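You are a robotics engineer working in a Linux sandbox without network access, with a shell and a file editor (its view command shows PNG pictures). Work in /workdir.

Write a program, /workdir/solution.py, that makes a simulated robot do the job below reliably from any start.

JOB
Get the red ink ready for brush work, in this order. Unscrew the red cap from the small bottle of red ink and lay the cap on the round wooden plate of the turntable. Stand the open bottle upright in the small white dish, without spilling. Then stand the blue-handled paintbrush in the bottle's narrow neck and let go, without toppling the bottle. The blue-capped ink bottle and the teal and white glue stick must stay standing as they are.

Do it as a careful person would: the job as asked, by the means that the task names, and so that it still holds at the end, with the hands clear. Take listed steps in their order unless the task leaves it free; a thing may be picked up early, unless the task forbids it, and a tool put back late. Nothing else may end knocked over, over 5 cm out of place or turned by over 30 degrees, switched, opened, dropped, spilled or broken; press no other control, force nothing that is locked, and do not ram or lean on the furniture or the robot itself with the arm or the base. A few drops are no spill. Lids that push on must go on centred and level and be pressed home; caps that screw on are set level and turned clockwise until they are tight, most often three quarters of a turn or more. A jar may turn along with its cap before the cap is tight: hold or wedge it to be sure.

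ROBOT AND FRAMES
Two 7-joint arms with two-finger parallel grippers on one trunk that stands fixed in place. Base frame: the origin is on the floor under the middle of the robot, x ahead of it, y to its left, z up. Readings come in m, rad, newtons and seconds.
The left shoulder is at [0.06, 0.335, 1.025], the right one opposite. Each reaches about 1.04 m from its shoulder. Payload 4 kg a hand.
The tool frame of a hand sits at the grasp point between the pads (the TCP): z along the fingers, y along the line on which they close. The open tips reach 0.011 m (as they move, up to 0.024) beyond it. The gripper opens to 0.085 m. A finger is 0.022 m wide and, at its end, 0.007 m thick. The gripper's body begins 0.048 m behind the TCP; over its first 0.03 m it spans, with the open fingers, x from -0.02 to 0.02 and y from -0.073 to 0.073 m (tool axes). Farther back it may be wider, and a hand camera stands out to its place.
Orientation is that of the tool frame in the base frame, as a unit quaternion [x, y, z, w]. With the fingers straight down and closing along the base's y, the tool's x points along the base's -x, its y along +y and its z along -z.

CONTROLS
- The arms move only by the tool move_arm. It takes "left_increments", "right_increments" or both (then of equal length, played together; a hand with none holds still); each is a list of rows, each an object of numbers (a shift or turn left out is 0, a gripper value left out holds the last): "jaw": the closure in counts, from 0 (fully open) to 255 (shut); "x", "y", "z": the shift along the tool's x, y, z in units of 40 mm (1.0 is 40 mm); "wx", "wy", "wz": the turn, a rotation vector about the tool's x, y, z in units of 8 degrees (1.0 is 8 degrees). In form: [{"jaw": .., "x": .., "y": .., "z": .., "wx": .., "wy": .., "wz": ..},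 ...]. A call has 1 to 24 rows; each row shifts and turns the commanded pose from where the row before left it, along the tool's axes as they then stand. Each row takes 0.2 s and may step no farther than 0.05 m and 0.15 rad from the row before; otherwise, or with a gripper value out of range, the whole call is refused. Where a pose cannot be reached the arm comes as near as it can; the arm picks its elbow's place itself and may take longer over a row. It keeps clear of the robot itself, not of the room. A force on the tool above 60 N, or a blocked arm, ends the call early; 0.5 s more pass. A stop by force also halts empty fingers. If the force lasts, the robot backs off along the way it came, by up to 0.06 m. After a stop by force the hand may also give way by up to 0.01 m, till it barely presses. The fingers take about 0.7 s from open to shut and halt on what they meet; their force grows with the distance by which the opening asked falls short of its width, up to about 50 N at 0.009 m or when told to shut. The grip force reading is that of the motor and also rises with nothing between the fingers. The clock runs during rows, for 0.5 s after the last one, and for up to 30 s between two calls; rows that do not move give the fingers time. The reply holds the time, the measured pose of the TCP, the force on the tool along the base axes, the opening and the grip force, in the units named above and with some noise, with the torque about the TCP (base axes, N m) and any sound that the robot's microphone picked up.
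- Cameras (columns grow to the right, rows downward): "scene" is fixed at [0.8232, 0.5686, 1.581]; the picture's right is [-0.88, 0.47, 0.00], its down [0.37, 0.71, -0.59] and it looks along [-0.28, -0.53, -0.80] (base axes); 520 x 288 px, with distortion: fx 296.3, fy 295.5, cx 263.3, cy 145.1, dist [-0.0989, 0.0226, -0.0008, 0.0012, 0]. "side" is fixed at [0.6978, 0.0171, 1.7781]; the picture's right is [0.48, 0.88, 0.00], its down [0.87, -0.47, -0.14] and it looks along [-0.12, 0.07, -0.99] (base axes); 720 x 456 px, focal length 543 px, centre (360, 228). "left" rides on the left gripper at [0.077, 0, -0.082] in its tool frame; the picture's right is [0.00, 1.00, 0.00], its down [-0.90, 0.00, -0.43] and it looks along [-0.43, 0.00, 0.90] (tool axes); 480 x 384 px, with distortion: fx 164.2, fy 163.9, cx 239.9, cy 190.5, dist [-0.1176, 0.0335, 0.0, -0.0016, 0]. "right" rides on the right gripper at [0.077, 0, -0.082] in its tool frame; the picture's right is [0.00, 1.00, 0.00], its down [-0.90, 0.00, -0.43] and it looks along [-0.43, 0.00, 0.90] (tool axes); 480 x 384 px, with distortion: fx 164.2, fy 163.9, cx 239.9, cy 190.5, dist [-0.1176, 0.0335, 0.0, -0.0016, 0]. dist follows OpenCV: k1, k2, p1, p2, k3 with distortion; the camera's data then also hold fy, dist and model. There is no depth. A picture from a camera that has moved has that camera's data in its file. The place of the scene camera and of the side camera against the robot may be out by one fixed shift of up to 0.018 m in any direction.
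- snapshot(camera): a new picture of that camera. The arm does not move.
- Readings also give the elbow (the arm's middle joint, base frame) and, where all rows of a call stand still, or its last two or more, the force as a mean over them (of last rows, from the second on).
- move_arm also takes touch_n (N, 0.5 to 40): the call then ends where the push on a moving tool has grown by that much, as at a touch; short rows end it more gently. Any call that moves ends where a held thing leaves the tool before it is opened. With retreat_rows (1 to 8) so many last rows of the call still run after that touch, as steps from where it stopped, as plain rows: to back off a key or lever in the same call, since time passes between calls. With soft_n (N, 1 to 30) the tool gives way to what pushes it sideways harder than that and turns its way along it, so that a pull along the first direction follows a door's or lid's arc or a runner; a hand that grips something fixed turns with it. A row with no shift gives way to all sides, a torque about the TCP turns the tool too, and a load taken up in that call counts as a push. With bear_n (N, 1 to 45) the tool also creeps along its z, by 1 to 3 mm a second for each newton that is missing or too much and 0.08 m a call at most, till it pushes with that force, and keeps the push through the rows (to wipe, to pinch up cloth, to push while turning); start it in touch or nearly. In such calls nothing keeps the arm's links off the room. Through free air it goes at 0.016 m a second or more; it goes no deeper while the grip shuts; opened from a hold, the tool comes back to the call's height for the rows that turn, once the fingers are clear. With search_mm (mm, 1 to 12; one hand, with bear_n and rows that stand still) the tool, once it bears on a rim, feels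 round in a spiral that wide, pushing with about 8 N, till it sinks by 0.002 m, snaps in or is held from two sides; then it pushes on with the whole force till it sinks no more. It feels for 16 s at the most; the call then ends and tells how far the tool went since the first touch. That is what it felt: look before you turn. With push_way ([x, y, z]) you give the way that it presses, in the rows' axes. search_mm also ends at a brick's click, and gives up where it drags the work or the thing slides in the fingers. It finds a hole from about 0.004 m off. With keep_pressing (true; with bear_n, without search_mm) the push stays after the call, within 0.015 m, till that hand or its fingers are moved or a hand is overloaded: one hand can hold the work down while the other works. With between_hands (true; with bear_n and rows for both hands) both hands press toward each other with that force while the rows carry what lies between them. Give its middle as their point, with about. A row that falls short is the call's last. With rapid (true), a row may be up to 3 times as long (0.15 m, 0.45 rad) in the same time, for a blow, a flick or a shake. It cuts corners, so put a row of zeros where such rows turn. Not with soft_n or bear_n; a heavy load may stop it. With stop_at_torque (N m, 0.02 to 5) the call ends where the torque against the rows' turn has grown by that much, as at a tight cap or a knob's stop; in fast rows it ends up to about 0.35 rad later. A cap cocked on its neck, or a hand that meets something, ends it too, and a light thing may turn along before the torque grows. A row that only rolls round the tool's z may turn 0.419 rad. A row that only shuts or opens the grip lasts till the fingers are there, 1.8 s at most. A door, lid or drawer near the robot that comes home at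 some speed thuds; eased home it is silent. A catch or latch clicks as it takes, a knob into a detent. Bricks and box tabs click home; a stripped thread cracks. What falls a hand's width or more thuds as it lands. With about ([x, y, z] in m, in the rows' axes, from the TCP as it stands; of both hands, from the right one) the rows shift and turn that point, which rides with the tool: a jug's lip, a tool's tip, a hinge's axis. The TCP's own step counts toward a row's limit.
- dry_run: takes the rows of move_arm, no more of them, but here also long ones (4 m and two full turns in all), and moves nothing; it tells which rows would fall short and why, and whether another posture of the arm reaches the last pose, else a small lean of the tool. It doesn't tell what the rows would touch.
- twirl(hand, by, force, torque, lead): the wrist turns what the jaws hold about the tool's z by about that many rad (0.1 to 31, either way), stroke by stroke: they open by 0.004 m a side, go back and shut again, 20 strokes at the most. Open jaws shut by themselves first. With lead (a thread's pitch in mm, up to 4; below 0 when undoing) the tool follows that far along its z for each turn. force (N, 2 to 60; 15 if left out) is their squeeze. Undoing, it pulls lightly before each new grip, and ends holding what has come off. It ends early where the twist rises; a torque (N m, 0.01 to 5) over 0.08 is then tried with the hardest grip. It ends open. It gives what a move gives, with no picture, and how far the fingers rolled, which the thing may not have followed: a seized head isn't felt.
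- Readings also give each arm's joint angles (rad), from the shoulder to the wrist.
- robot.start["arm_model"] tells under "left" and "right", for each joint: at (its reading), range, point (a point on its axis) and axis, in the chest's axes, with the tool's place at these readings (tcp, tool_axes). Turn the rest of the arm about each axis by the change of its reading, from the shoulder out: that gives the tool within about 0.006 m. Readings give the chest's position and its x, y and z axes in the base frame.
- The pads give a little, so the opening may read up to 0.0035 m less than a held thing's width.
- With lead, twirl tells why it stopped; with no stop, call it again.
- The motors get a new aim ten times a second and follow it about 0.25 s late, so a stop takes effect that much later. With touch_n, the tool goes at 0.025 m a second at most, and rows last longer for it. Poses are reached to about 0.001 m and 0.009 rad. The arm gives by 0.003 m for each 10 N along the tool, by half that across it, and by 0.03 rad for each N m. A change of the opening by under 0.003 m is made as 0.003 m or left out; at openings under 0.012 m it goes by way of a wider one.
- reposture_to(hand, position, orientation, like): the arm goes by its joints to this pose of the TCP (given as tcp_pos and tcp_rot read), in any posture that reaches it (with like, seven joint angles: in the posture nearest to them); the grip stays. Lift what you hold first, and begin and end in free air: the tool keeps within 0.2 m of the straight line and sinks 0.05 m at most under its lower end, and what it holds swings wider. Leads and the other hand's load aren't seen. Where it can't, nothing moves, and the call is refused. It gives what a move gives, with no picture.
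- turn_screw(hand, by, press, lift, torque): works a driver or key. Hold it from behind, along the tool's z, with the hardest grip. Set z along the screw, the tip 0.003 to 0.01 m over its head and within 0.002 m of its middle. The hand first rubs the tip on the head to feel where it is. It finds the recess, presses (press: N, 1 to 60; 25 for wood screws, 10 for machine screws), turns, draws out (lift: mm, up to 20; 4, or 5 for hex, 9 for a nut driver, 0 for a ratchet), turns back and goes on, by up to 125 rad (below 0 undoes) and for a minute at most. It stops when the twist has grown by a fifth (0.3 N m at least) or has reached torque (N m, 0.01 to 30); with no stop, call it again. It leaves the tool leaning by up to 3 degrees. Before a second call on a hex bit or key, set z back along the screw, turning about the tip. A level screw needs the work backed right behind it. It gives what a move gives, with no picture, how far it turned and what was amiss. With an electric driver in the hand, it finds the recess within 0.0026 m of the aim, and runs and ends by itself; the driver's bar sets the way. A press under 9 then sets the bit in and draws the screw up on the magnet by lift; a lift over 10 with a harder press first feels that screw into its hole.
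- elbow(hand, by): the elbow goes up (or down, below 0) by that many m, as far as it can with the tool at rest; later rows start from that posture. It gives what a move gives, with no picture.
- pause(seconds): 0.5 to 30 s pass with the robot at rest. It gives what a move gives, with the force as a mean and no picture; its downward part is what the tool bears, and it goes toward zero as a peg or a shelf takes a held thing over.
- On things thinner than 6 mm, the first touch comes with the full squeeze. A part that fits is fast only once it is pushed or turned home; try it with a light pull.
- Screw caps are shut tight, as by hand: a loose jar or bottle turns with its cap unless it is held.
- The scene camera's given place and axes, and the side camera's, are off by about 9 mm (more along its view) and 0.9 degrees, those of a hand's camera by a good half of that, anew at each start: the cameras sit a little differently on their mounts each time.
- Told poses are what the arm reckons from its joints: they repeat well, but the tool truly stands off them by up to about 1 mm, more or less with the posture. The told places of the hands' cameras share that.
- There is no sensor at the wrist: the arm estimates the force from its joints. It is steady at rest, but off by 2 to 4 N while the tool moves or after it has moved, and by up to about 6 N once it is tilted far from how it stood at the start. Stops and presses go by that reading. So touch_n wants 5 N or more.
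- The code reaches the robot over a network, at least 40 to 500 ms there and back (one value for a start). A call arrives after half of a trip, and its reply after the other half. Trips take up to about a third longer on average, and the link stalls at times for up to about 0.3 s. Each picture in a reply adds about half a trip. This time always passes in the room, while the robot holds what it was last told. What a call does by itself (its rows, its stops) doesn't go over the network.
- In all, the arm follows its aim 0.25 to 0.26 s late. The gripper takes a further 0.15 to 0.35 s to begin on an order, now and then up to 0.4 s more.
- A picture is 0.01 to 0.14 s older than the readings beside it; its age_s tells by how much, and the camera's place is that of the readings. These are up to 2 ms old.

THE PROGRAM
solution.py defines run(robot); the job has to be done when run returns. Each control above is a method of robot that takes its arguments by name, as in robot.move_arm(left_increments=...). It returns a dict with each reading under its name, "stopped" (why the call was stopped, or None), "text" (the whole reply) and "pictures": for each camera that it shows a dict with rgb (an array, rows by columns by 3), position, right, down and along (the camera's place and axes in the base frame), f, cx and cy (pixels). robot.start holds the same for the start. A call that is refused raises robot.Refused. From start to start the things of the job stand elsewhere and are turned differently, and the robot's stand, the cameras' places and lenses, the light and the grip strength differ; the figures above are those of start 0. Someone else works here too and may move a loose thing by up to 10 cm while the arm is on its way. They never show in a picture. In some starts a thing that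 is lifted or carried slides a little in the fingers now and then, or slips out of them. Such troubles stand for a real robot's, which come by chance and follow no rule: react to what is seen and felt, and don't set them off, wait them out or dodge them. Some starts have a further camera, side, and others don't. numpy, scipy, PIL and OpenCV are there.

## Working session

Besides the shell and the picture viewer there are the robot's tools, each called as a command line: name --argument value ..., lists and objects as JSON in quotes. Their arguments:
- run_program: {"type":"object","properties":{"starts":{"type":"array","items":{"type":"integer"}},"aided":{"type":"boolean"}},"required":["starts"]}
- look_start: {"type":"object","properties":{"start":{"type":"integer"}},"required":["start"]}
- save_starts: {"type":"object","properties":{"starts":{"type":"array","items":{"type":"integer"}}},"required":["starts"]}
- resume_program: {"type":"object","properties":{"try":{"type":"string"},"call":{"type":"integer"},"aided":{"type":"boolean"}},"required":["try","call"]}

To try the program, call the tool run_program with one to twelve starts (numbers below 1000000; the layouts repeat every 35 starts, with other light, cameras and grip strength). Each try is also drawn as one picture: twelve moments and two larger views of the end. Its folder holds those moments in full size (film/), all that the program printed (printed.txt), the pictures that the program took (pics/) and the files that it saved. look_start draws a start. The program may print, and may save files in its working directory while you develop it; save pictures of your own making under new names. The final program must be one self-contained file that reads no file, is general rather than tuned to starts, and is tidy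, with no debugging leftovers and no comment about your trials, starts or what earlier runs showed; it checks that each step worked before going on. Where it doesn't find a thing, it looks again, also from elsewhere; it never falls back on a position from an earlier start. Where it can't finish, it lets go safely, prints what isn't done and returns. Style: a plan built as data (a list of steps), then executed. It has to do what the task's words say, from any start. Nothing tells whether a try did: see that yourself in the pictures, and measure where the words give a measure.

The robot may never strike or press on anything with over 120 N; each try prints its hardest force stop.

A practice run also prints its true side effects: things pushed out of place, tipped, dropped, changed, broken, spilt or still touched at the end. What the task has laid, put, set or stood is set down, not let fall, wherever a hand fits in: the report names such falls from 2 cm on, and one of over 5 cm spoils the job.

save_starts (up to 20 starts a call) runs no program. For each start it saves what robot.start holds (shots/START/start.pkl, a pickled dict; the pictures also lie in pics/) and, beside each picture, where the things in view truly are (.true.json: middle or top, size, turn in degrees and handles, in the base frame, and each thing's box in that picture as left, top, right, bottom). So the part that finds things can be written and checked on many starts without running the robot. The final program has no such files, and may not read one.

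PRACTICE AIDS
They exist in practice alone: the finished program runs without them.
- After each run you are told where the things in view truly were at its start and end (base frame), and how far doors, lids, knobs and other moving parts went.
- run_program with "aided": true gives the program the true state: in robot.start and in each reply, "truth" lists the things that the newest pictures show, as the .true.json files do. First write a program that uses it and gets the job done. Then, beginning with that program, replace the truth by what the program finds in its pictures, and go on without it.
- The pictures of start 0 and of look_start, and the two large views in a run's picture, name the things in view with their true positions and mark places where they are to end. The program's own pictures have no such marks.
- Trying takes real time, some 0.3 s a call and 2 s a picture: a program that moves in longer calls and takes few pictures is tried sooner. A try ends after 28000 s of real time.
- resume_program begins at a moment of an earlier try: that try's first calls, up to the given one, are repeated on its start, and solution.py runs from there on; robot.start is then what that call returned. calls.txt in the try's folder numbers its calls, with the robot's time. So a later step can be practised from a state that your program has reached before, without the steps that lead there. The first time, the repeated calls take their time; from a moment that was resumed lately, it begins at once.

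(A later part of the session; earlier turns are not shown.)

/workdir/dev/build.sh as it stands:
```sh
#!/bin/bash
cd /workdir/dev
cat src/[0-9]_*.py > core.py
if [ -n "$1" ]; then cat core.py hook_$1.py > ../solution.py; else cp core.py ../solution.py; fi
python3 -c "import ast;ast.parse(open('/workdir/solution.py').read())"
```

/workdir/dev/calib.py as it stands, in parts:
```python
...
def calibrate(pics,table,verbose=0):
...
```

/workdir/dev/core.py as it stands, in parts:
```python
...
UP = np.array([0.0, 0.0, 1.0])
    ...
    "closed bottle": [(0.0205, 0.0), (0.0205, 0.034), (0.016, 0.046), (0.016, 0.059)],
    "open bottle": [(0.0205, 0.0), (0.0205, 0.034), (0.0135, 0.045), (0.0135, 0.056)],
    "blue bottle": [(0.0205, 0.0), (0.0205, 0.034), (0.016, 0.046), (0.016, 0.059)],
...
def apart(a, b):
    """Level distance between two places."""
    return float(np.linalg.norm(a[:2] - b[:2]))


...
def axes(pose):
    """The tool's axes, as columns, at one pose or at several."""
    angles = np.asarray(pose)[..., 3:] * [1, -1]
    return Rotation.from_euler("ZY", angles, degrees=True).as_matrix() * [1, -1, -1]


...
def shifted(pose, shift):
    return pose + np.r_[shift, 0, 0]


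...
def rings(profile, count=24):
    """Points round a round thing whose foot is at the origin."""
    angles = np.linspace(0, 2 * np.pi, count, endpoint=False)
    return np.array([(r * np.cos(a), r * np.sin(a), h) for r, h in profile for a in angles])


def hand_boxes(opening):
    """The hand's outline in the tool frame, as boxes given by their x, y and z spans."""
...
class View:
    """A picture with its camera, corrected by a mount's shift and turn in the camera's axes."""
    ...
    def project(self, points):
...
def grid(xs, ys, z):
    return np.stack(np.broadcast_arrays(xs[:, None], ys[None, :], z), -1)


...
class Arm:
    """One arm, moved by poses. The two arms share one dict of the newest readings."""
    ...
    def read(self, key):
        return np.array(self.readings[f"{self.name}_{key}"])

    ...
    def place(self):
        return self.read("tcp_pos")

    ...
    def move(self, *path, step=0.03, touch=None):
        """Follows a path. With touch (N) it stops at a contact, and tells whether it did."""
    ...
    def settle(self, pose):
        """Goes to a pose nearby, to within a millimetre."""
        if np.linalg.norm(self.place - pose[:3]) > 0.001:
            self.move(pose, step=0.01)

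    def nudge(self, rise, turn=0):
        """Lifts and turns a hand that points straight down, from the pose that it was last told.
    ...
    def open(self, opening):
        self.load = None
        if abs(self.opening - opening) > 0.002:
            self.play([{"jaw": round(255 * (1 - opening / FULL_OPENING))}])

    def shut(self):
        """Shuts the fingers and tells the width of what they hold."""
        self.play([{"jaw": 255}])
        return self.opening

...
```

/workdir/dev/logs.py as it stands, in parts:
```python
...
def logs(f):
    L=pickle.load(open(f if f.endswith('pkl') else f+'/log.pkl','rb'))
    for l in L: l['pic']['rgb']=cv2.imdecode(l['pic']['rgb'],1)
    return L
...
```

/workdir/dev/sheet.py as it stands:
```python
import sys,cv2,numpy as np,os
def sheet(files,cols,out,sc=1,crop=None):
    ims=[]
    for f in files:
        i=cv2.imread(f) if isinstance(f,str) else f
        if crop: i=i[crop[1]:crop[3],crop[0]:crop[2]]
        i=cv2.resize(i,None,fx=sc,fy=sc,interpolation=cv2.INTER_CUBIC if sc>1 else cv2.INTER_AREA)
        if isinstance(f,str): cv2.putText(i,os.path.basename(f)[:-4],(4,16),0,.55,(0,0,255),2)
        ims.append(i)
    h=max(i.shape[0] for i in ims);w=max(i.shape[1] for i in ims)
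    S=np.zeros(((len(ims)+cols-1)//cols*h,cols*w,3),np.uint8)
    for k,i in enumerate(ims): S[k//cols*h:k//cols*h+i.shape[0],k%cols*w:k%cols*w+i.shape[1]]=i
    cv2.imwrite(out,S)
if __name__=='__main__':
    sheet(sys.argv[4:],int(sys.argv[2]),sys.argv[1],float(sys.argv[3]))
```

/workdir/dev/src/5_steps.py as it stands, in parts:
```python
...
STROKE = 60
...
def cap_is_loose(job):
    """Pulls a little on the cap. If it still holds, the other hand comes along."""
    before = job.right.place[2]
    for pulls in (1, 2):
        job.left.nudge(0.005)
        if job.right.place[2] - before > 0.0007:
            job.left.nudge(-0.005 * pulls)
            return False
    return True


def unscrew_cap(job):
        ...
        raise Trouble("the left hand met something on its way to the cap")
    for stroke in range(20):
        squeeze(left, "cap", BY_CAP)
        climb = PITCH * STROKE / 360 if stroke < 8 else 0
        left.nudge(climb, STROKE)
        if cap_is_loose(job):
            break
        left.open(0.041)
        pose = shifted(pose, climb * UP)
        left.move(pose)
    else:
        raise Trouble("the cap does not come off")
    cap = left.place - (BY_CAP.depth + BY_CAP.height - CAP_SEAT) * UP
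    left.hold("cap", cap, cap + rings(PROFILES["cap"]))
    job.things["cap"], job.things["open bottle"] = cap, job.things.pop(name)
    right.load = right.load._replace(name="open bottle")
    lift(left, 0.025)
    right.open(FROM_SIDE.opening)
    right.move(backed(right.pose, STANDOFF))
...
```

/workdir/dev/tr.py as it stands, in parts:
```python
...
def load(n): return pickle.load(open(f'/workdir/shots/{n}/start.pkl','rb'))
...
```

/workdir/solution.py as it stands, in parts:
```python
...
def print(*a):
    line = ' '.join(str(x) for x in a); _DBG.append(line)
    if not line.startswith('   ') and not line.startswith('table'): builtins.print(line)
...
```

```bash
cd /workdir; grep -v '^   shut left' runs/015_start10/debug.txt | sed -n '6,20p;34,56p' | sed 's/  */ /g' | cut -c1-200
```

```text
 T 16 take<unscrew_cap red [0.587, -0.076, 0.778] -91.0 0
 T 16 take<unscrew_cap cap [0.587, -0.076, 0.803] -91.0 0
 T 16 take<unscrew_cap dish [0.67, 0.038, 0.765] 6.0 0
 move<unscrew [ 0.5891 -0.0768 0.8465] [0.2 0.1 1. ] [0.5839, -0.086, 0.7753] [-3.7, 1.3, -1.6] [-0.01, -0.01, 0.11] [30.3 -0.1] [ 0.803 1.061 0.452 0.798 -0.403 1.349 -1.004]
 move<feel_to [ 0.5893 -0.0765 0.8196] [-0.2 0. 2. ] [0.5839, -0.086, 0.7753] [-3.6, 1.4, -1.7] [-0.03, 0.02, 0.12] [30.3 -0.1] [ 0.805 1.086 0.443 0.831 -0.407 1.293 -0.997]
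 shut<_shut2< [ 0.5887 -0.0762 0.8209] [-2.4 1.2 2.7] [0.5843, -0.0865, 0.7752] [-1.9, 0.0, -2.2] [0.16, -0.13, 0.06] [30.3 0.3] [ 0.81 1.084 0.447 0.834 -0.403 1.29 -1. ]
 nudge<_nudge [ 0.5876 -0.0756 0.8216] [-3.1 2. 2.6] [0.5849, -0.0871, 0.7752] [0.0, -1.9, -2.4] [0.1, 0.1, -0.04] [90.3 0. ] [ 0.871 1.108 0.646 0.845 -0.588 1.333 -1.965]
 nudge<_nudge [ 0.5877 -0.0757 0.8223] [-2.2 1.7 -2.1] [0.585, -0.0868, 0.7761] [-0.4, -1.8, -1.6] [0.15, 0.0, -0.03] [90.3 0.2] [ 0.871 1.108 0.648 0.84 -0.586 1.339 -1.969]
 [([0.588, -0.077, 0.779], -91.0), ([0.588, -0.077, 0.804], -31.0)]
 nudge<_nudge [ 0.5878 -0.0759 0.8214] [-2.2 1.3 1.7] [0.5849, -0.0871, 0.7753] [0.2, -2.0, -2.7] [0.11, 0.13, -0.04] [90.3 0. ] [ 0.871 1.108 0.646 0.845 -0.588 1.332 -1.965]
 open<unscrew [ 0.589 -0.0768 0.8205] [-1.1 0. 1.1] [0.5839, -0.086, 0.7752] [-1.8, 1.2, -2.5] [0.02, -0.16, 0.0] [90.3 0.3] [ 0.874 1.112 0.649 0.841 -0.585 1.328 -1.97 ]
 move<unscrew [ 0.5893 -0.0769 0.8222] [-0.5 0.2 -0.3] [0.5842, -0.0864, 0.7752] [-1.4, 1.0, -2.6] [-0.03, -0.03, 0.08] [30.3 -0. ] [ 0.813 1.086 0.469 0.831 -0.429 1.299 -0.988]
 shut<_shut2< [ 0.589 -0.0765 0.8223] [-2.1 1.4 0.2] [0.5845, -0.0868, 0.7754] [0.1, -0.5, -3.0] [0.03, -0.03, 0.0] [30.4 -0.1] [ 0.813 1.087 0.469 0.827 -0.429 1.304 -0.99 ]
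 nudge<_nudge [ 0.5883 -0.0765 0.8226] [-3.3 3.1 1. ] [0.5853, -0.0875, 0.7754] [0.0, -1.8, -2.8] [0.03, -0.04, 0.14] [90.4 -0.1] [ 0.862 1.11 0.635 0.829 -0.583 1.344 -1.972]
 nudge<_nudge [ 0.5879 -0.0759 0.8242] [-1.9 2.2 -2.3] [0.5851, -0.0869, 0.7766] [-1.4, -2.2, -1.7] [0.04, -0.06, 0.08] [90.4 0. ] [ 0.864 1.107 0.637 0.833 -0.581 1.344 -1.972]
 nudge<_nudge [ 0.588 -0.0759 0.8245] [-1.6 2.2 -5.1] [0.5853, -0.0868, 0.7775] [1.1, -2.2, 0.7] [0.07, 0.14, 0.13] [90.3 0.3] [ 0.874 1.11 0.661 0.834 -0.597 1.347 -1.965]
 [([0.589, -0.077, 0.781], -91.0), ([0.589, -0.077, 0.807], 149.0)]
 nudge<_nudge [ 0.5884 -0.0764 0.8227] [-2.8 3.1 -1.1] [0.5857, -0.0874, 0.7758] [2.6, -2.5, -1.7] [0.07, 0.17, 0.11] [90.3 0.2] [ 0.871 1.115 0.66 0.826 -0.597 1.351 -1.969]
 open<unscrew [ 0.5896 -0.0769 0.8224] [-0.6 -0.3 0.3] [0.5841, -0.0862, 0.7754] [-0.9, 0.6, -1.4] [0.16, -0.07, 0.18] [90.3 0.2] [ 0.869 1.119 0.658 0.82 -0.597 1.351 -1.969]
 move<unscrew [ 0.5892 -0.0767 0.8225] [-2.2 -0.7 0.3] [0.5844, -0.0865, 0.7755] [-0.8, 0.2, -1.2] [0.12, -0.35, 0.11] [30.1 0.2] [ 0.81 1.079 0.452 0.84 -0.41 1.286 -0.991]
 shut<_shut2< [ 0.5888 -0.0766 0.8227] [-2.5 0.5 1.2] [0.5846, -0.0866, 0.7753] [-0.5, -0.5, -1.7] [0.09, -0.27, 0.05] [30.3 0.2] [ 0.81 1.079 0.452 0.84 -0.41 1.29 -0.993]
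 nudge<_nudge [ 0.5881 -0.0764 0.8232] [-3.1 1.9 0.6] [0.5851, -0.0878, 0.7754] [1.4, -1.3, -1.5] [0.24, -0.18, 0.07] [90.2 0. ] [ 0.871 1.108 0.648 0.84 -0.59 1.339 -1.965]
 nudge<_nudge [ 0.588 -0.0761 0.8256] [-2.4 2.7 -4.1] [0.5851, -0.0873, 0.7777] [1.1, -1.8, 2.6] [0.16, -0.13, 0.01] [90.2 0.2] [ 0.871 1.105 0.649 0.838 -0.586 1.342 -1.965]
 [([0.589, -0.077, 0.78], -91.0), ([0.589, -0.077, 0.808], -151.0)]
 nudge<_nudge [ 0.5882 -0.0768 0.8237] [-3.2 3.4 -0.7] [0.5854, -0.0876, 0.7756] [1.7, -2.5, -0.3] [0.07, -0.14, 0.03] [90.2 0.1] [ 0.871 1.11 0.648 0.833 -0.586 1.342 -1.967]
 open<unscrew [ 0.5888 -0.0772 0.8234] [-0.7 0.5 0.1] [0.5841, -0.0858, 0.7752] [-1.1, -0.2, -1.0] [0.08, -0.19, 0.02] [90.2 -0.1] [ 0.869 1.108 0.646 0.836 -0.588 1.337 -1.965]
 move<unscrew [ 0.5891 -0.0767 0.8236] [-1. -0.4 -0.4] [0.5842, -0.0862, 0.7752] [-0.9, -0.2, -0.3] [0.01, -0.27, 0.19] [30.1 0. ] [ 0.813 1.084 0.471 0.829 -0.428 1.304 -0.984]
 shut<_shut2< [ 0.5887 -0.0763 0.8231] [-2.4 1.2 -0.1] [0.5844, -0.0866, 0.7754] [-0.5, -1.3, -0.6] [0.1, -0.21, 0.21] [30.2 0.1] [ 0.813 1.086 0.471 0.827 -0.428 1.306 -0.986]
 nudge<_nudge [ 0.5878 -0.0764 0.8236] [-2.7 2.5 1.2] [0.5846, -0.0869, 0.7754] [1.0, -2.6, -0.9] [-0.07, -0.06, -0.03] [90.2 0.4] [ 0.873 1.107 0.642 0.836 -0.576 1.339 -1.974]
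 nudge<_nudge [ 0.5883 -0.0769 0.8284] [-2.8 1.3 -1.1] [0.5843, -0.0866, 0.7754] [0.6, -2.2, -0.1] [-0.03, -0.3, 0.08] [90.1 0.4] [ 0.871 1.103 0.644 0.827 -0.574 1.347 -1.974]
 [([0.588, -0.076, 0.778], -91.0), ([0.589, -0.077, 0.811], -91.0)]
 nudge<_nudge [ 0.5891 -0.0774 0.8343] [-1.4 -0.3 -1.3] [0.5839, -0.0857, 0.7751] [-0.5, -1.0, 0.1] [0.1, -0.22, 0.05] [90.1 0.4] [ 0.869 1.1 0.644 0.817 -0.572 1.36 -1.979]
 [([0.587, -0.076, 0.778], -91.0), ([0.59, -0.078, 0.816], -91.0)]
 move<lift<un [ 0.5884 -0.0772 0.8588] [-0.5 -1. -1.4] [0.5839, -0.0857, 0.7751] [-1.5, -0.1, 0.2] [0.12, -0.1, 0.05] [90.2 0.1] [ 0.857 1.077 0.644 0.778 -0.564 1.417 -1.99 ]
 open<unscrew [ 0.5839 -0.0857 0.7751] [-0.4 -1.2 -1.3] [0.5839, -0.0857, 0.7751] [-0.4, -1.2, -1.3] [0.13, -0.11, 0.05] [60.3 66. ] [ 0.204 1.119 0.286 2.023 -2.121 1.358 2.981]
 move<unscrew [ 0.55 -0.1457 0.8057] [-0.7 0.7 -2. ] [0.55, -0.1457, 0.8057] [-0.7, 0.7, -2.0] [0.19, -0.09, 0.04] [60.2 65.9] [ 0.094 1.047 0.361 2.147 -1.967 1.445 3.035]
 T 18 stays<set_down<lay_cap cap [0.65, 0.379, 0.822] -107.0 0
 stop left move<feel_toward<set_down<lay_cap [0.6501 0.3796 0.8195] [-0.5 0.6 2. ] stopped in row 10 (left hand): TOUCH
```

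```bash
cd /workdir; grep -n -B3 -A3 ' 108.7 s' runs/014_start10/calls.txt; cat dev/core.py > solution.py; cat >> solution.py <<'E'

np.set_printoptions(suppress=True, precision=4, linewidth=200)
def run(robot):
    rd = dict(robot.start)
    rd.update({'arm_model': {h: {'point': [[0,0,0]]*7, 'at': [0]*7, 'axis': [[0,0,1]]*7} for h in ('left','right')}, 'chest axes': np.eye(3), 'chest position': np.zeros(3)})
    left, right = Arm(robot, rd, 'left'), Arm(robot, rd, 'right'); left.heading = 30; right.heading = 60
    out = open('debug.txt', 'w')
    def p(w): print(w, (left.place*1000).round(1), left.read('wrist_force'), (right.place*1000).round(1), right.read('wrist_force'), round(left.opening*1000,1), file=out)
    pose = np.array([.5892, -.0783, .8205, 29.8, 0]); p('start'); print(rd['right_joint angles'], rd['left_joint angles'], file=out)
    for k in range(7):
        left.nudge(.0005, 60); p('turn')
        left.nudge(.005); p('pull'); left.nudge(-.005)
        left.open(.041); p('open')
        if k in (1, 4): robot.snapshot(camera='right'); robot.snapshot(camera='scene'); rd.update(robot.pause(seconds=1)); p('wait')
        pose[2] += .0005; left.move(pose); p('back')
        left.shut(); p('shut')
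    out.close()
E
```

```text
77-77 102.7 s snapshot
78-78 104.2 s move_arm
79-79 106.7 s move_arm
80:80 108.7 s move_arm
81-81 111.0 s move_arm
82-82 112.3 s move_arm
83-83 113.6 s move_arm
```

resume_program --try "runs/014_start10" --call 80 --aided true

```text
start 10: the program ran to its end; ended at 191 s after 48 calls; force stops 0; side effects: ink red is still touched; ink red/cap is still touched; picture: runs/016_start10/film.png
truly, at the start (base frame, m): ink bottle middle [0.72, 0.0, 0.778], turned -90.0 degrees; turntable top [0.65, 0.38, 0.795], turned -90.0 degrees; mixing dish middle [0.634, -0.003, 0.765], turned 6.0 degrees; ink brush middle [0.67, -0.21, 0.755], turned -90.0 degrees; ink bottle middle [0.76, -0.11, 0.778], turned -90.0 degrees; glue stick middle [0.656, 0.152, 0.798], turned 51.0 degrees; turntable plate middle [0.65, 0.38, 0.788], turned to -0.0 degrees (shut 0.0, open 360.0); model turntable middle [0.65, 0.38, 0.765], turned -90.0 degrees; ink bottle cap middle [0.72, 0.0, 0.803], turned -90.0 degrees
truly, at the end (base frame, m): ink bottle middle [0.589, -0.08, 0.778], turned -91.0 degrees; turntable top [0.65, 0.38, 0.795], turned -90.0 degrees; mixing dish middle [0.634, -0.003, 0.765], turned 6.0 degrees; ink brush middle [0.67, -0.21, 0.755], turned -90.0 degrees; ink bottle middle [0.76, -0.11, 0.778], turned -90.0 degrees; glue stick middle [0.656, 0.152, 0.798], turned 51.0 degrees; ink bottle cap middle [0.589, -0.079, 0.804], turned 119.0 degrees; ink bottle cap middle [0.76, -0.11, 0.803], turned -90.0 degrees; graphite pencil middle [0.966, -0.023, 0.754], turned -2.0 degrees; dip pen middle [0.965, -0.077, 0.754], turned 95.0 degrees; ruler middle [0.96, -0.205, 0.751], turned 2.0 degrees;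 ink brush middle [0.975, -0.134, 0.754], turned -95.0 degrees
truly, parts that move: turntable plate turns from 0 (shut) to 360 (open) degrees: -0 at the start, -0 to -0 on the way, -0 at the end
```

```bash
cd /workdir; cat runs/016*/debug.txt | sed 's/  */ /g'; python3 dev/sheet.py dev/s1.png 2 1.4 runs/016*/pics/0[89]*.png runs/016*/pics/1*.png
```

```text
start [589.6 -78. 821.3] [-2.4 1.8 3. ] [584.7 -88.3 776.1] [-1.1 -3.8 -1.1] 31.3
[0.209, 1.124, 0.298, 2.028, -2.131, 1.379, 2.983] [0.822, 1.098, 0.497, 0.815, -0.45, 1.316, -0.976]
turn [588.7 -77.6 821.9] [-4.1 1.8 1.5] [585.9 -89. 775.9] [ 1.9 -3.4 -1.8] 31.3
pull [588.4 -77.1 823.4] [-2.8 1.9 -2.6] [585.7 -88.4 777.2] [ 0.7 -3.1 -0.3] 31.3
open [588.2 -77.5 822. ] [-0.6 -0.5 0.6] [583.9 -87.1 775.9] [-2.4 -0.7 -2.7] 41.2
back [591.3 -79.3 821.7] [-0.8 -1.1 0.4] [584.1 -87.2 776. ] [-2.4 -0.5 -2.4] 41.2
shut [590.9 -77.9 820.4] [-3. 0.1 0.8] [585. -88.6 775.8] [-1.2 -2.7 -2.4] 31.6
turn [589.3 -77.5 820.8] [-5.2 3.4 2.5] [586.3 -90.1 775.9] [ 1.4 -4.4 -3.9] 31.6
pull [589.3 -77.1 823. ] [-4.8 2.6 -1. ] [586.4 -89.7 778.2] [ 0.6 -3.4 -2.8] 31.6
open [588.8 -77.5 820.8] [-0.5 -0.6 0.3] [583.9 -87.2 776.5] [-1. -0.6 -2. ] 41.2
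wait [588.8 -77.5 821.1] [-0.5 -0.5 0.4] [583.9 -87.2 776.4] [-1. -0.6 -2. ] 41.2
back [591.1 -80. 821.1] [ 0.1 -0.8 0.4] [583.9 -87.2 776.2] [-0.4 -0.5 -2.2] 41.2
shut [591.4 -78.8 822.1] [-2.8 1.6 2.4] [585.5 -89.6 775.7] [ 1.6 -3. -2.6] 31.3
turn [589.3 -77.9 822.4] [-5.2 4.2 3.6] [586.8 -91. 775.9] [ 2.2 -4.3 -2. ] 31.3
pull [589.3 -77.4 824.1] [-4.5 3.5 -1. ] [586.7 -90.5 777.5] [ 1.6 -4.8 0.5] 31.3
open [588.7 -76.9 822.4] [-1.2 0.5 0.3] [584. -87.1 776.3] [-0.8 1.3 -1.6] 41.2
back [592.2 -81. 822.3] [-2.4 0.3 -1.1] [584.4 -87.5 776.3] [ 1.2 0.4 -1.3] 41.2
shut [591.2 -79.6 822.8] [-4.5 3.1 1.6] [585.9 -90.4 775.9] [ 2.7 -2.9 -2.3] 31.6
turn [589.7 -78.7 823.3] [-6.8 4.1 2. ] [586.8 -91.6 776.1] [ 4.5 -3.1 -3.3] 31.6
pull [589.9 -78.5 824.9] [-5.9 4.1 -1.8] [587. -90.9 777.6] [ 3.5 -3.5 -0.8] 31.6
open [588.4 -77.4 823.1] [-1.1 -0.4 0.9] [584.1 -87.1 776.1] [-0.7 0.6 -2.2] 41.5
back [592.6 -81.3 822.1] [-2.1 0.5 0.7] [584.5 -87.5 776.2] [ 0.4 -1. -3. ] 41.5
shut [591.8 -79.5 822.9] [-4.4 3.9 1.3] [586. -90.6 775.8] [ 2.7 -5.3 -3.6] 31.3
turn [590.3 -79.3 823.2] [-7.8 5.8 2.1] [587.4 -92.3 776.1] [ 4.5 -7.5 -4.1] 31.3
pull [590. -78.2 824.8] [-6.3 5. -1.9] [587.2 -91.2 777.6] [ 3.7 -6.5 -0.8] 31.3
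open [588.7 -77.6 823.3] [-0.6 -0.5 0.8] [583.7 -87. 776.1] [-1.6 -0.5 -0.6] 41.2
wait [588.8 -77.5 823.3] [-0.8 -0.2 0.6] [583.9 -87.1 776.2] [-1.7 -0.5 -0.6] 41.2
back [592. -83. 822.1] [-3.5 2.1 0.5] [585.6 -88.5 776.6] [ 1.4 -2.1 -2. ] 41.2
shut [591.5 -81.7 822.7] [-6.6 3.9 0.8] [587.3 -91.6 776.1] [ 3.2 -4.1 -3.7] 31.3
turn [590.8 -80.8 823.4] [-6.9 4.8 0.4] [588. -91.5 776.6] [ 5.7 -4.8 -3.6] 31.3
pull [590.7 -80.4 825.4] [-6.4 3.9 -2.7] [587.9 -91. 778.5] [ 4.8 -4.1 -0.1] 31.3
open [589.4 -79.2 823.3] [-1.2 0.2 -0.1] [584. -87.2 776.1] [-1. -1. -0.8] 41.2
back [591.9 -81.5 823.5] [-3.1 -0.2 0.5] [584.9 -87.5 776.7] [ 0.8 0.3 -1.5] 41.2
shut [591.8 -80.4 823.9] [-5.9 2.2 2.5] [586.7 -91. 775.9] [ 4.8 -2.8 -2.9] 31.3
turn [590.9 -80. 824.6] [-7.7 5.6 1.6] [587.8 -91.4 776.3] [ 7. -3.8 -2.7] 31.3
pull [590.6 -79. 826.3] [-6.5 4.5 -2.1] [587.6 -90.8 777.5] [ 6.4 -2.8 0.1] 31.3
open [591.7 -80. 824.6] [-1.1 0.4 0.7] [583.8 -87.1 776.1] [-1.6 0.7 -2. ] 41.2
back [590.4 -79.8 823.3] [ 0.3 1.2 -0.2] [584. -87.3 776.1] [-1.1 0.6 -2.6] 41.2
shut [589.9 -78.8 824. ] [-1.8 2.5 0.1] [585.3 -89.2 776. ] [ 0.4 -2.6 -2.6] 31.6[ WARN:0@0.011] global loadsave.cpp:275 findDecoder imread_('runs/016*/pics/0[89]*.png'): can't open/read file: check file path/integrity
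Traceback (most recent call last):
  File "/workdir/dev/sheet.py", line 15, in <module>
    sheet(sys.argv[4:],int(sys.argv[2]),sys.argv[1],float(sys.argv[3]))
    ~~~~~^^^^^^^^^^^^^^^^^^^^^^^^^^^^^^^^^^^^^^^^^^^^^^^^^^^^^^^^^^^^^^
  File "/workdir/dev/sheet.py", line 7, in sheet
    i=cv2.resize(i,None,fx=sc,fy=sc,interpolation=cv2.INTER_CUBIC if sc>1 else cv2.INTER_AREA)
cv2.error: OpenCV(4.12.0) /io/opencv/modules/imgproc/src/resize.cpp:4208: error: (-215:Assertion failed) !ssize.empty() in function 'resize'
```

```bash
cd /workdir/dev; python3 - <<'E'
s=open('src/5_steps.py').read()
s=s.replace("if job.right.place[2] - before > 0.0007:","if job.right.place[2] - before > 0.002:")
s=s.replace('''        pose = shifted(pose, climb * UP)
        left.move(pose)
''','''        # Having let go, the hand rests over the cap's axis.
        pose = np.r_[left.place[:2], pose[2] + climb, pose[3:]]
        left.nudge(0, -STROKE)
        left.settle(pose)
''')
open('src/5_steps.py','w').write(s)
E
./build.sh aided; cd /workdir; cat > dev/stats.py <<'E'
import sys; sys.path.insert(0,'dev')
from calib import *; from logs import logs; import glob,pickle,time
np.set_printoptions(suppress=True,precision=2,linewidth=170)
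out={}
for f in sorted(glob.glob('runs/01[34]*/log.pkl')):
    L=logs(f);M={}
    for h in('right','left'):
        P=[l for l in L[:10] if l['hand']==h]
        d=np.mean([l['pic']['position']-l['place']-l['frame']@[.0768,0,-.082] for l in P],0)
        x,V,m,r=calibrate([l['pic'] for l in P],.755);M[h]=(x,d);print(f[5:16],h[0],(x*1000).round(1),m,round(r,2),(d*1000).round(1))
    out[f]=M
pickle.dump(out,open('dev/mounts.pkl','wb'))
E
python3 dev/stats.py
```

```text
013_start26 r [  8.3   1.    5.4  -8.8  -1.   -4.2 751.7] 1379 0.41 [-1.1 -0.6 -0.8]
013_start26 l [ -1.6   2.8 -11.8   7.3   2.7   5.5 751.1] 642 0.24 [-0.2  0.2 -0.6]
013_start4/ r [  0.1   2.1  -5.7   1.9   3.1  -2.8 750.2] 1398 0.31 [-1.3 -0.1 -0.8]
013_start4/ l [ -1.9   2.8  -9.1  10.8  -3.   -2.1 753. ] 558 0.28 [-0.3  0.4 -0.5]
014_start10 r [ -5.2   4.2   2.7  -3.9   8.6  -7.5 753.6] 1521 0.4 [-0.3 -1.3 -0.9]
014_start10 l [ -0.6   1.2  -7.8  -5.8  10.8  -1.7 752.2] 449 0.36 [-0.3 -0.2 -0.8]
014_start11 r [  0.2   3.   -9.9  -5.7  -3.6   0.5 752.5] 1432 0.28 [-1.2  0.5 -1. ]
014_start11 l [ -2.7   2.4  -2.5  -0.6  -1.2  -6.7 749.5] 586 0.31 [-0.   0.4 -0.6]
014_start12 r [  2.2  -0.   -8.3   1.2   3.7  -6.4 753.2] 1141 0.32 [ 1.6 -0.3 -0.8]
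014_start12 l [  1.7   2.7  -9.2  -4.8  -2.4   2.  751. ] 709 0.23 [ 0.2 -0.5 -0.8]
014_start13 r [  1.2   6.3   7.5   8.9  -5.4   3.  751.8] 1617 0.3 [-0.8 -0.7 -0.7]
014_start13 l [ -0.7   1.1  12.5   2.4  -2.4  -0.1 751.2] 690 0.23 [-0.2  0.1 -0.4]
014_start14 r [ -1.4   5.5  -2.1   6.5  10.5   2.1 751.8] 1067 0.3 [-0.7  0.9 -0.5]
014_start14 l [  1.7  -2.    2.6   1.5  -8.7  -1.7 750.5] 768 0.19 [ 0.2  0.6 -0.8]
014_start2/ r [  6.9   0.1  14.4  -7.5  -1.9 -11.5 750.2] 1550 0.3 [-0.9  1.5 -0.7]
014_start2/ l [  0.1  -1.9   6.7  11.7  -5.2   5.  750.9] 745 0.23 [ 0.2  0.7 -0.7]
014_start3/ r [  3.1  -1.1   3.6  -6.6  -4.4  -7.  751.1] 1570 0.32 [-1.  -0.4 -0.7]
014_start3/ l [  2.8   1.4  -5.5  -2.    0.1   4.4 751.1] 673 0.28 [-0.1  0.3 -0.6]
014_start5/ r [  1.7  -1.9  -4.7   3.4   9.4   7.7 751.9] 1365 0.31 [-1.3 -0.7 -0.9]
014_start5/ l [  8.2   5.6   0.9  -4.9   2.    1.3 752.1] 765 0.24 [-0.4 -0.2 -0.6]
014_start6/ r [ -1.5   1.6  -9.9   0.5  -4.1  -3.6 751.1] 1500 0.25 [ 0.6 -1.4 -0.9]
014_start6/ l [  3.4  -9.   -6.8   6.8  -5.1   1.5 750.9] 745 0.3 [-0.3 -0.7 -0.6]
014_start7/ r [  7.6   6.6  -4.8  -1.5   7.  -10.2 752.8] 1307 0.33 [ 1.5 -0.  -0.7]
014_start7/ l [ -2.1   2.7   5.   -6.7   3.3  -4.8 751.6] 493 0.29 [ 0.6 -0.3 -0.6]
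014_start8/ r [  7.8   0.   -2.6  -4.   -3.6  -5.6 751.6] 1356 0.37 [ 1.8 -0.  -0.9]
014_start8/ l [  2.4   3.2  11.2  -8.2  -4.4   6.7 750.6] 549 0.33 [ 0.7 -0.3 -0.5]
014_start9/ r [  1.8  -0.1  10.8  -7.1   7.8   1.  751.3] 1568 0.3 [ 1.6  0.6 -0.8]
014_start9/ l [  4.5   3.5  -5.5  -3.2  -5.6   0.3 751.2] 616 0.2 [ 0.5 -0.1 -0.5]
```

```bash
cd /workdir; cat > dev/stats2.py <<'E'
import sys; sys.path.insert(0,'dev')
from core import *; from logs import logs; import glob,pickle
np.set_printoptions(suppress=True,precision=2,linewidth=170)
M=pickle.load(open('dev/mounts.pkl','rb'));S={}
for f in M:
    L=logs(f)
    for i,l in enumerate(L):
        v=View(l['pic'],M[f][l['hand']][0]);I=l['ids'];img=np.log(v.rgb.astype(np.float32)+8)
        F=np.dstack([img[...,0]-img[...,1],img[...,1]-img[...,2],img.mean(2)])
        own=np.zeros(F.shape[:2],np.uint8)
        for b in hand_boxes(l['opening'])[:5]:
            c=np.array(list(product(*b)));c=c[:,:]; c[:,2]=np.maximum(c[:,2],-.07)
            cv2.fillConvexPoly(own,cv2.convexHull(v.project(l['place']+c@l['frame'].T).astype(np.int32)),1)
        own=cv2.dilate(own,np.ones((7,7)))
        def at(P):
            P=np.atleast_2d(P);p=np.round(v.project(P)).astype(int);ok=(p[:,0]>2)&(p[:,0]<477)&(p[:,1]>2)&(p[:,1]<381)&((P-v.eye)@v.axes[:,2]>.03);p=p[ok];p=p[own[p[:,1],p[:,0]]==0]
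            return F[p[:,1],p[:,0]]
        T=at(grid(np.arange(.56,.82,.01),np.arange(-.4,.4,.01),.751).reshape(-1,3));T=T[(T[:,0]>.1)&(T[:,0]<.6)&(T[:,1]>.1)]
        if len(T)<50: continue
        w=np.median(T,0);S.setdefault('wood',[]).append(w)
        def put(k,P):
            a=at(P)
            if len(a): S.setdefault(k,[]).append(np.r_[np.median(a,0)[:2],np.median(a,0)[2]-w[2]])
        def face(c,r,h):
            a=np.arctan2(*(v.eye-c)[1::-1])+np.array([-.7,-.35,0,.35,.7]);return np.c_[c[0]+r*np.cos(a),c[1]+r*np.sin(a),np.full(5,h)]
        slant=lambda c:np.degrees(np.arctan2(apart(c,v.eye),v.eye[2]-c[2]))
        for k,n in(('red','cap'),('blue','bluecap')):
            if n in I:
                c=np.array(I[n]['centre']);put(n+' top',c+.007*UP)
                if slant(c)>35: put(n+' side',face(c,.016,c[2]))
            if k in I:
                c=np.array(I[k]['centre'])
                if slant(c)>30: put(k+' label',face(c,.0205,c[2]-.006))
                if k=='red' and slant(c)<12 and 'open bottle' in l['things']: put('ink',c+.028*UP)
        if 'dish' in I and 'open bottle' not in l['things']: put('dish',np.array(I['dish']['centre'])+rings([(.035,.013)],8))
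        elif 'dish' in I: put('dish late',np.array(I['dish']['centre'])+rings([(.039,.013)],8))
        if 'plate' in I: put('plate',np.array(I['plate']['centre'])+rings([(.05,.007),(.08,.007)],12))
        if 'glue stick' in I: c=np.array(I['glue stick']['centre']);put('teal',c+[[0,0,.035],[0,0,.04],[0,0,.045]])
        if 'brush' in I and I['brush']['tilt']>80:
            c=np.array(I['brush']['centre']);put('handle',c+np.outer(np.linspace(-.04,.04,9),[1,0,0]));put('ferrule',c+np.outer([.062,.066,.07],[1,0,0]));put('bristle',c+np.outer([.084],[1,0,0]))
        elif 'brush' in I and I['brush']['tilt']<10 and l['hand']=='left':
            c=np.array(I['brush']['centre']);put('held handle',c+np.outer(np.linspace(-.035,0,5),UP))
for k,a in S.items():
    a=np.array(a);q=np.percentile(a,[1,10,50,90,99],axis=0);print(f'{k:13s}',len(a),'a',q[:,0],'b',q[:,1],'L',q[:,2])
E
python3 dev/stats2.py
```

```text
Traceback (most recent call last):
  File "/workdir/dev/stats2.py", line 8, in <module>
    v=View(l['pic'],M[f][l['hand']][0]);I=l['ids'];img=np.log(v.rgb.astype(np.float32)+8)
  File "/workdir/dev/core.py", line 142, in __init__
    self.correct(np.zeros(6) if mount is None else mount)
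    ~~~~~~~~~~~~^^^^^^^^^^^^^^^^^^^^^^^^^^^^^^^^^^^^^^^^^
  File "/workdir/dev/core.py", line 147, in correct
    self.axes = told @ Rotation.from_rotvec(mount[3:]).as_matrix()
                       ~~~~~~~~~~~~~~~~~~~~^^^^^^^^^^^
  File "scipy/spatial/transform/_rotation.pyx", line 1280, in scipy.spatial.transform._rotation.Rotation.from_rotvec
ValueError: Expected `rot_vec` to have shape (3,) or (N, 3), got (4,)
```

```bash
cd /workdir; sed -i "s/M\[f\]\[l\['hand'\]\]\[0\])/M[f][l['hand']][0][:6])/" dev/stats2.py; python3 dev/stats2.py
```

```text
wood          455 a [0.13 0.21 0.27 0.31 0.36] b [0.2  0.28 0.35 0.4  0.44] L [4.59 4.72 4.9  5.06 5.15]
cap top       260 a [0.2  0.58 1.13 1.27 1.32] b [-0.05 -0.01  0.04  0.09  0.17] L [-0.57 -0.46 -0.27  0.05  0.42]
cap side      126 a [0.22 0.96 1.16 1.3  1.38] b [0.02 0.09 0.17 0.33 0.4 ] L [-1.33 -1.07 -0.78 -0.47 -0.36]
red label     154 a [0.25 0.5  0.72 1.12 1.2 ] b [0.02 0.07 0.11 0.19 0.24] L [-1.27 -1.07 -0.73 -0.27 -0.12]
bluecap side  246 a [-0.37 -0.32 -0.14 -0.04  0.03] b [-0.72 -0.66 -0.56 -0.48  0.  ] L [-1.24 -0.98 -0.8  -0.45 -0.27]
blue label    306 a [-0.27 -0.2  -0.07  0.03  0.08] b [-0.61 -0.56 -0.43 -0.22 -0.  ] L [-1.18 -1.05 -0.84 -0.25 -0.09]
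dish          195 a [-0.1  -0.01  0.01  0.04  0.08] b [-0.02 -0.    0.02  0.05  0.07] L [0.18 0.29 0.49 0.67 0.75]
plate         264 a [0.07 0.17 0.21 0.25 0.29] b [0.12 0.29 0.35 0.39 0.41] L [-0.15 -0.    0.13  0.32  0.38]
teal          214 a [-0.79 -0.73 -0.66 -0.52 -0.42] b [-0.08 -0.05 -0.02  0.01  0.04] L [-0.69 -0.32 -0.07  0.09  0.13]
handle        248 a [-0.27 -0.18 -0.13 -0.07 -0.  ] b [-0.4  -0.34 -0.29 -0.23 -0.17] L [-0.99 -0.8  -0.53 -0.02  0.21]
bluecap top   283 a [-0.42 -0.36 -0.15 -0.04  0.08] b [-0.71 -0.65 -0.41 -0.09  0.05] L [-1.26 -0.09  0.19  0.46  0.65]
ferrule       216 a [-0.04  0.    0.05  0.13  0.27] b [0.   0.02 0.05 0.13 0.28] L [-0.14  0.07  0.38  0.64  0.79]
bristle       209 a [-0.01  0.21  0.27  0.35  0.39] b [-0.03  0.2   0.29  0.43  0.48] L [-0.64 -0.27  0.06  0.26  0.55]
ink           37 a [-0.08 -0.01  0.04  0.09  0.16] b [-0.06  0.    0.06  0.1   0.18] L [-1.7  -1.59 -1.47 -1.38 -1.29]
dish late     140 a [-0.08 -0.01  0.03  0.08  0.13] b [-0.02 -0.    0.03  0.06  0.09] L [-0.16 -0.03  0.28  0.54  0.63]
held handle   28 a [-0.2  -0.13 -0.04  0.04  0.07] b [-0.35 -0.31 -0.22 -0.16 -0.06] L [-1.06 -1.01 -0.91 -0.76 -0.55]
```

```bash
cd /workdir; cat > dev/crops.py <<'E'
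import sys; sys.path.insert(0,'dev')
from core import *; from logs import logs; from sheet import sheet; import pickle
M=pickle.load(open('dev/mounts.pkl','rb'));ims=[]
for f in list(M)[::2][:6]:
    L=logs(f)
    for l in L:
        w=l['who']
        if 'open bottle' in l['things'] and 'red' in l['ids'] and ('stand_bottle' in w or 'withdraw' in w or w.endswith('stand_brush') and 'take' not in w):
            v=View(l['pic'],M[f][l['hand']][0][:6]);c=np.array(l['ids']['red']['centre']);p=v.project(c)
            if not(0<p[0]<480 and 0<p[1]<384): continue
            s=164*.055/np.linalg.norm(c-v.eye);A=np.array([[95/s,0,95-p[0]*95/s],[0,95/s,95-p[1]*95/s]])
            im=cv2.warpAffine(v.rgb[...,::-1],A,(190,190),flags=cv2.INTER_CUBIC)
            for q in v.project(c-.028*UP+rings([(.0205,.012),(.0205,.033),(.011,.056)],12)): cv2.circle(im,tuple(np.round(A@[*q,1]).astype(int)),1,(0,255,0),-1)
            ims.append(im)
sheet(ims[:60],10,'dev/s1.png')
E
python3 dev/crops.py
```

```text
(no output)
```

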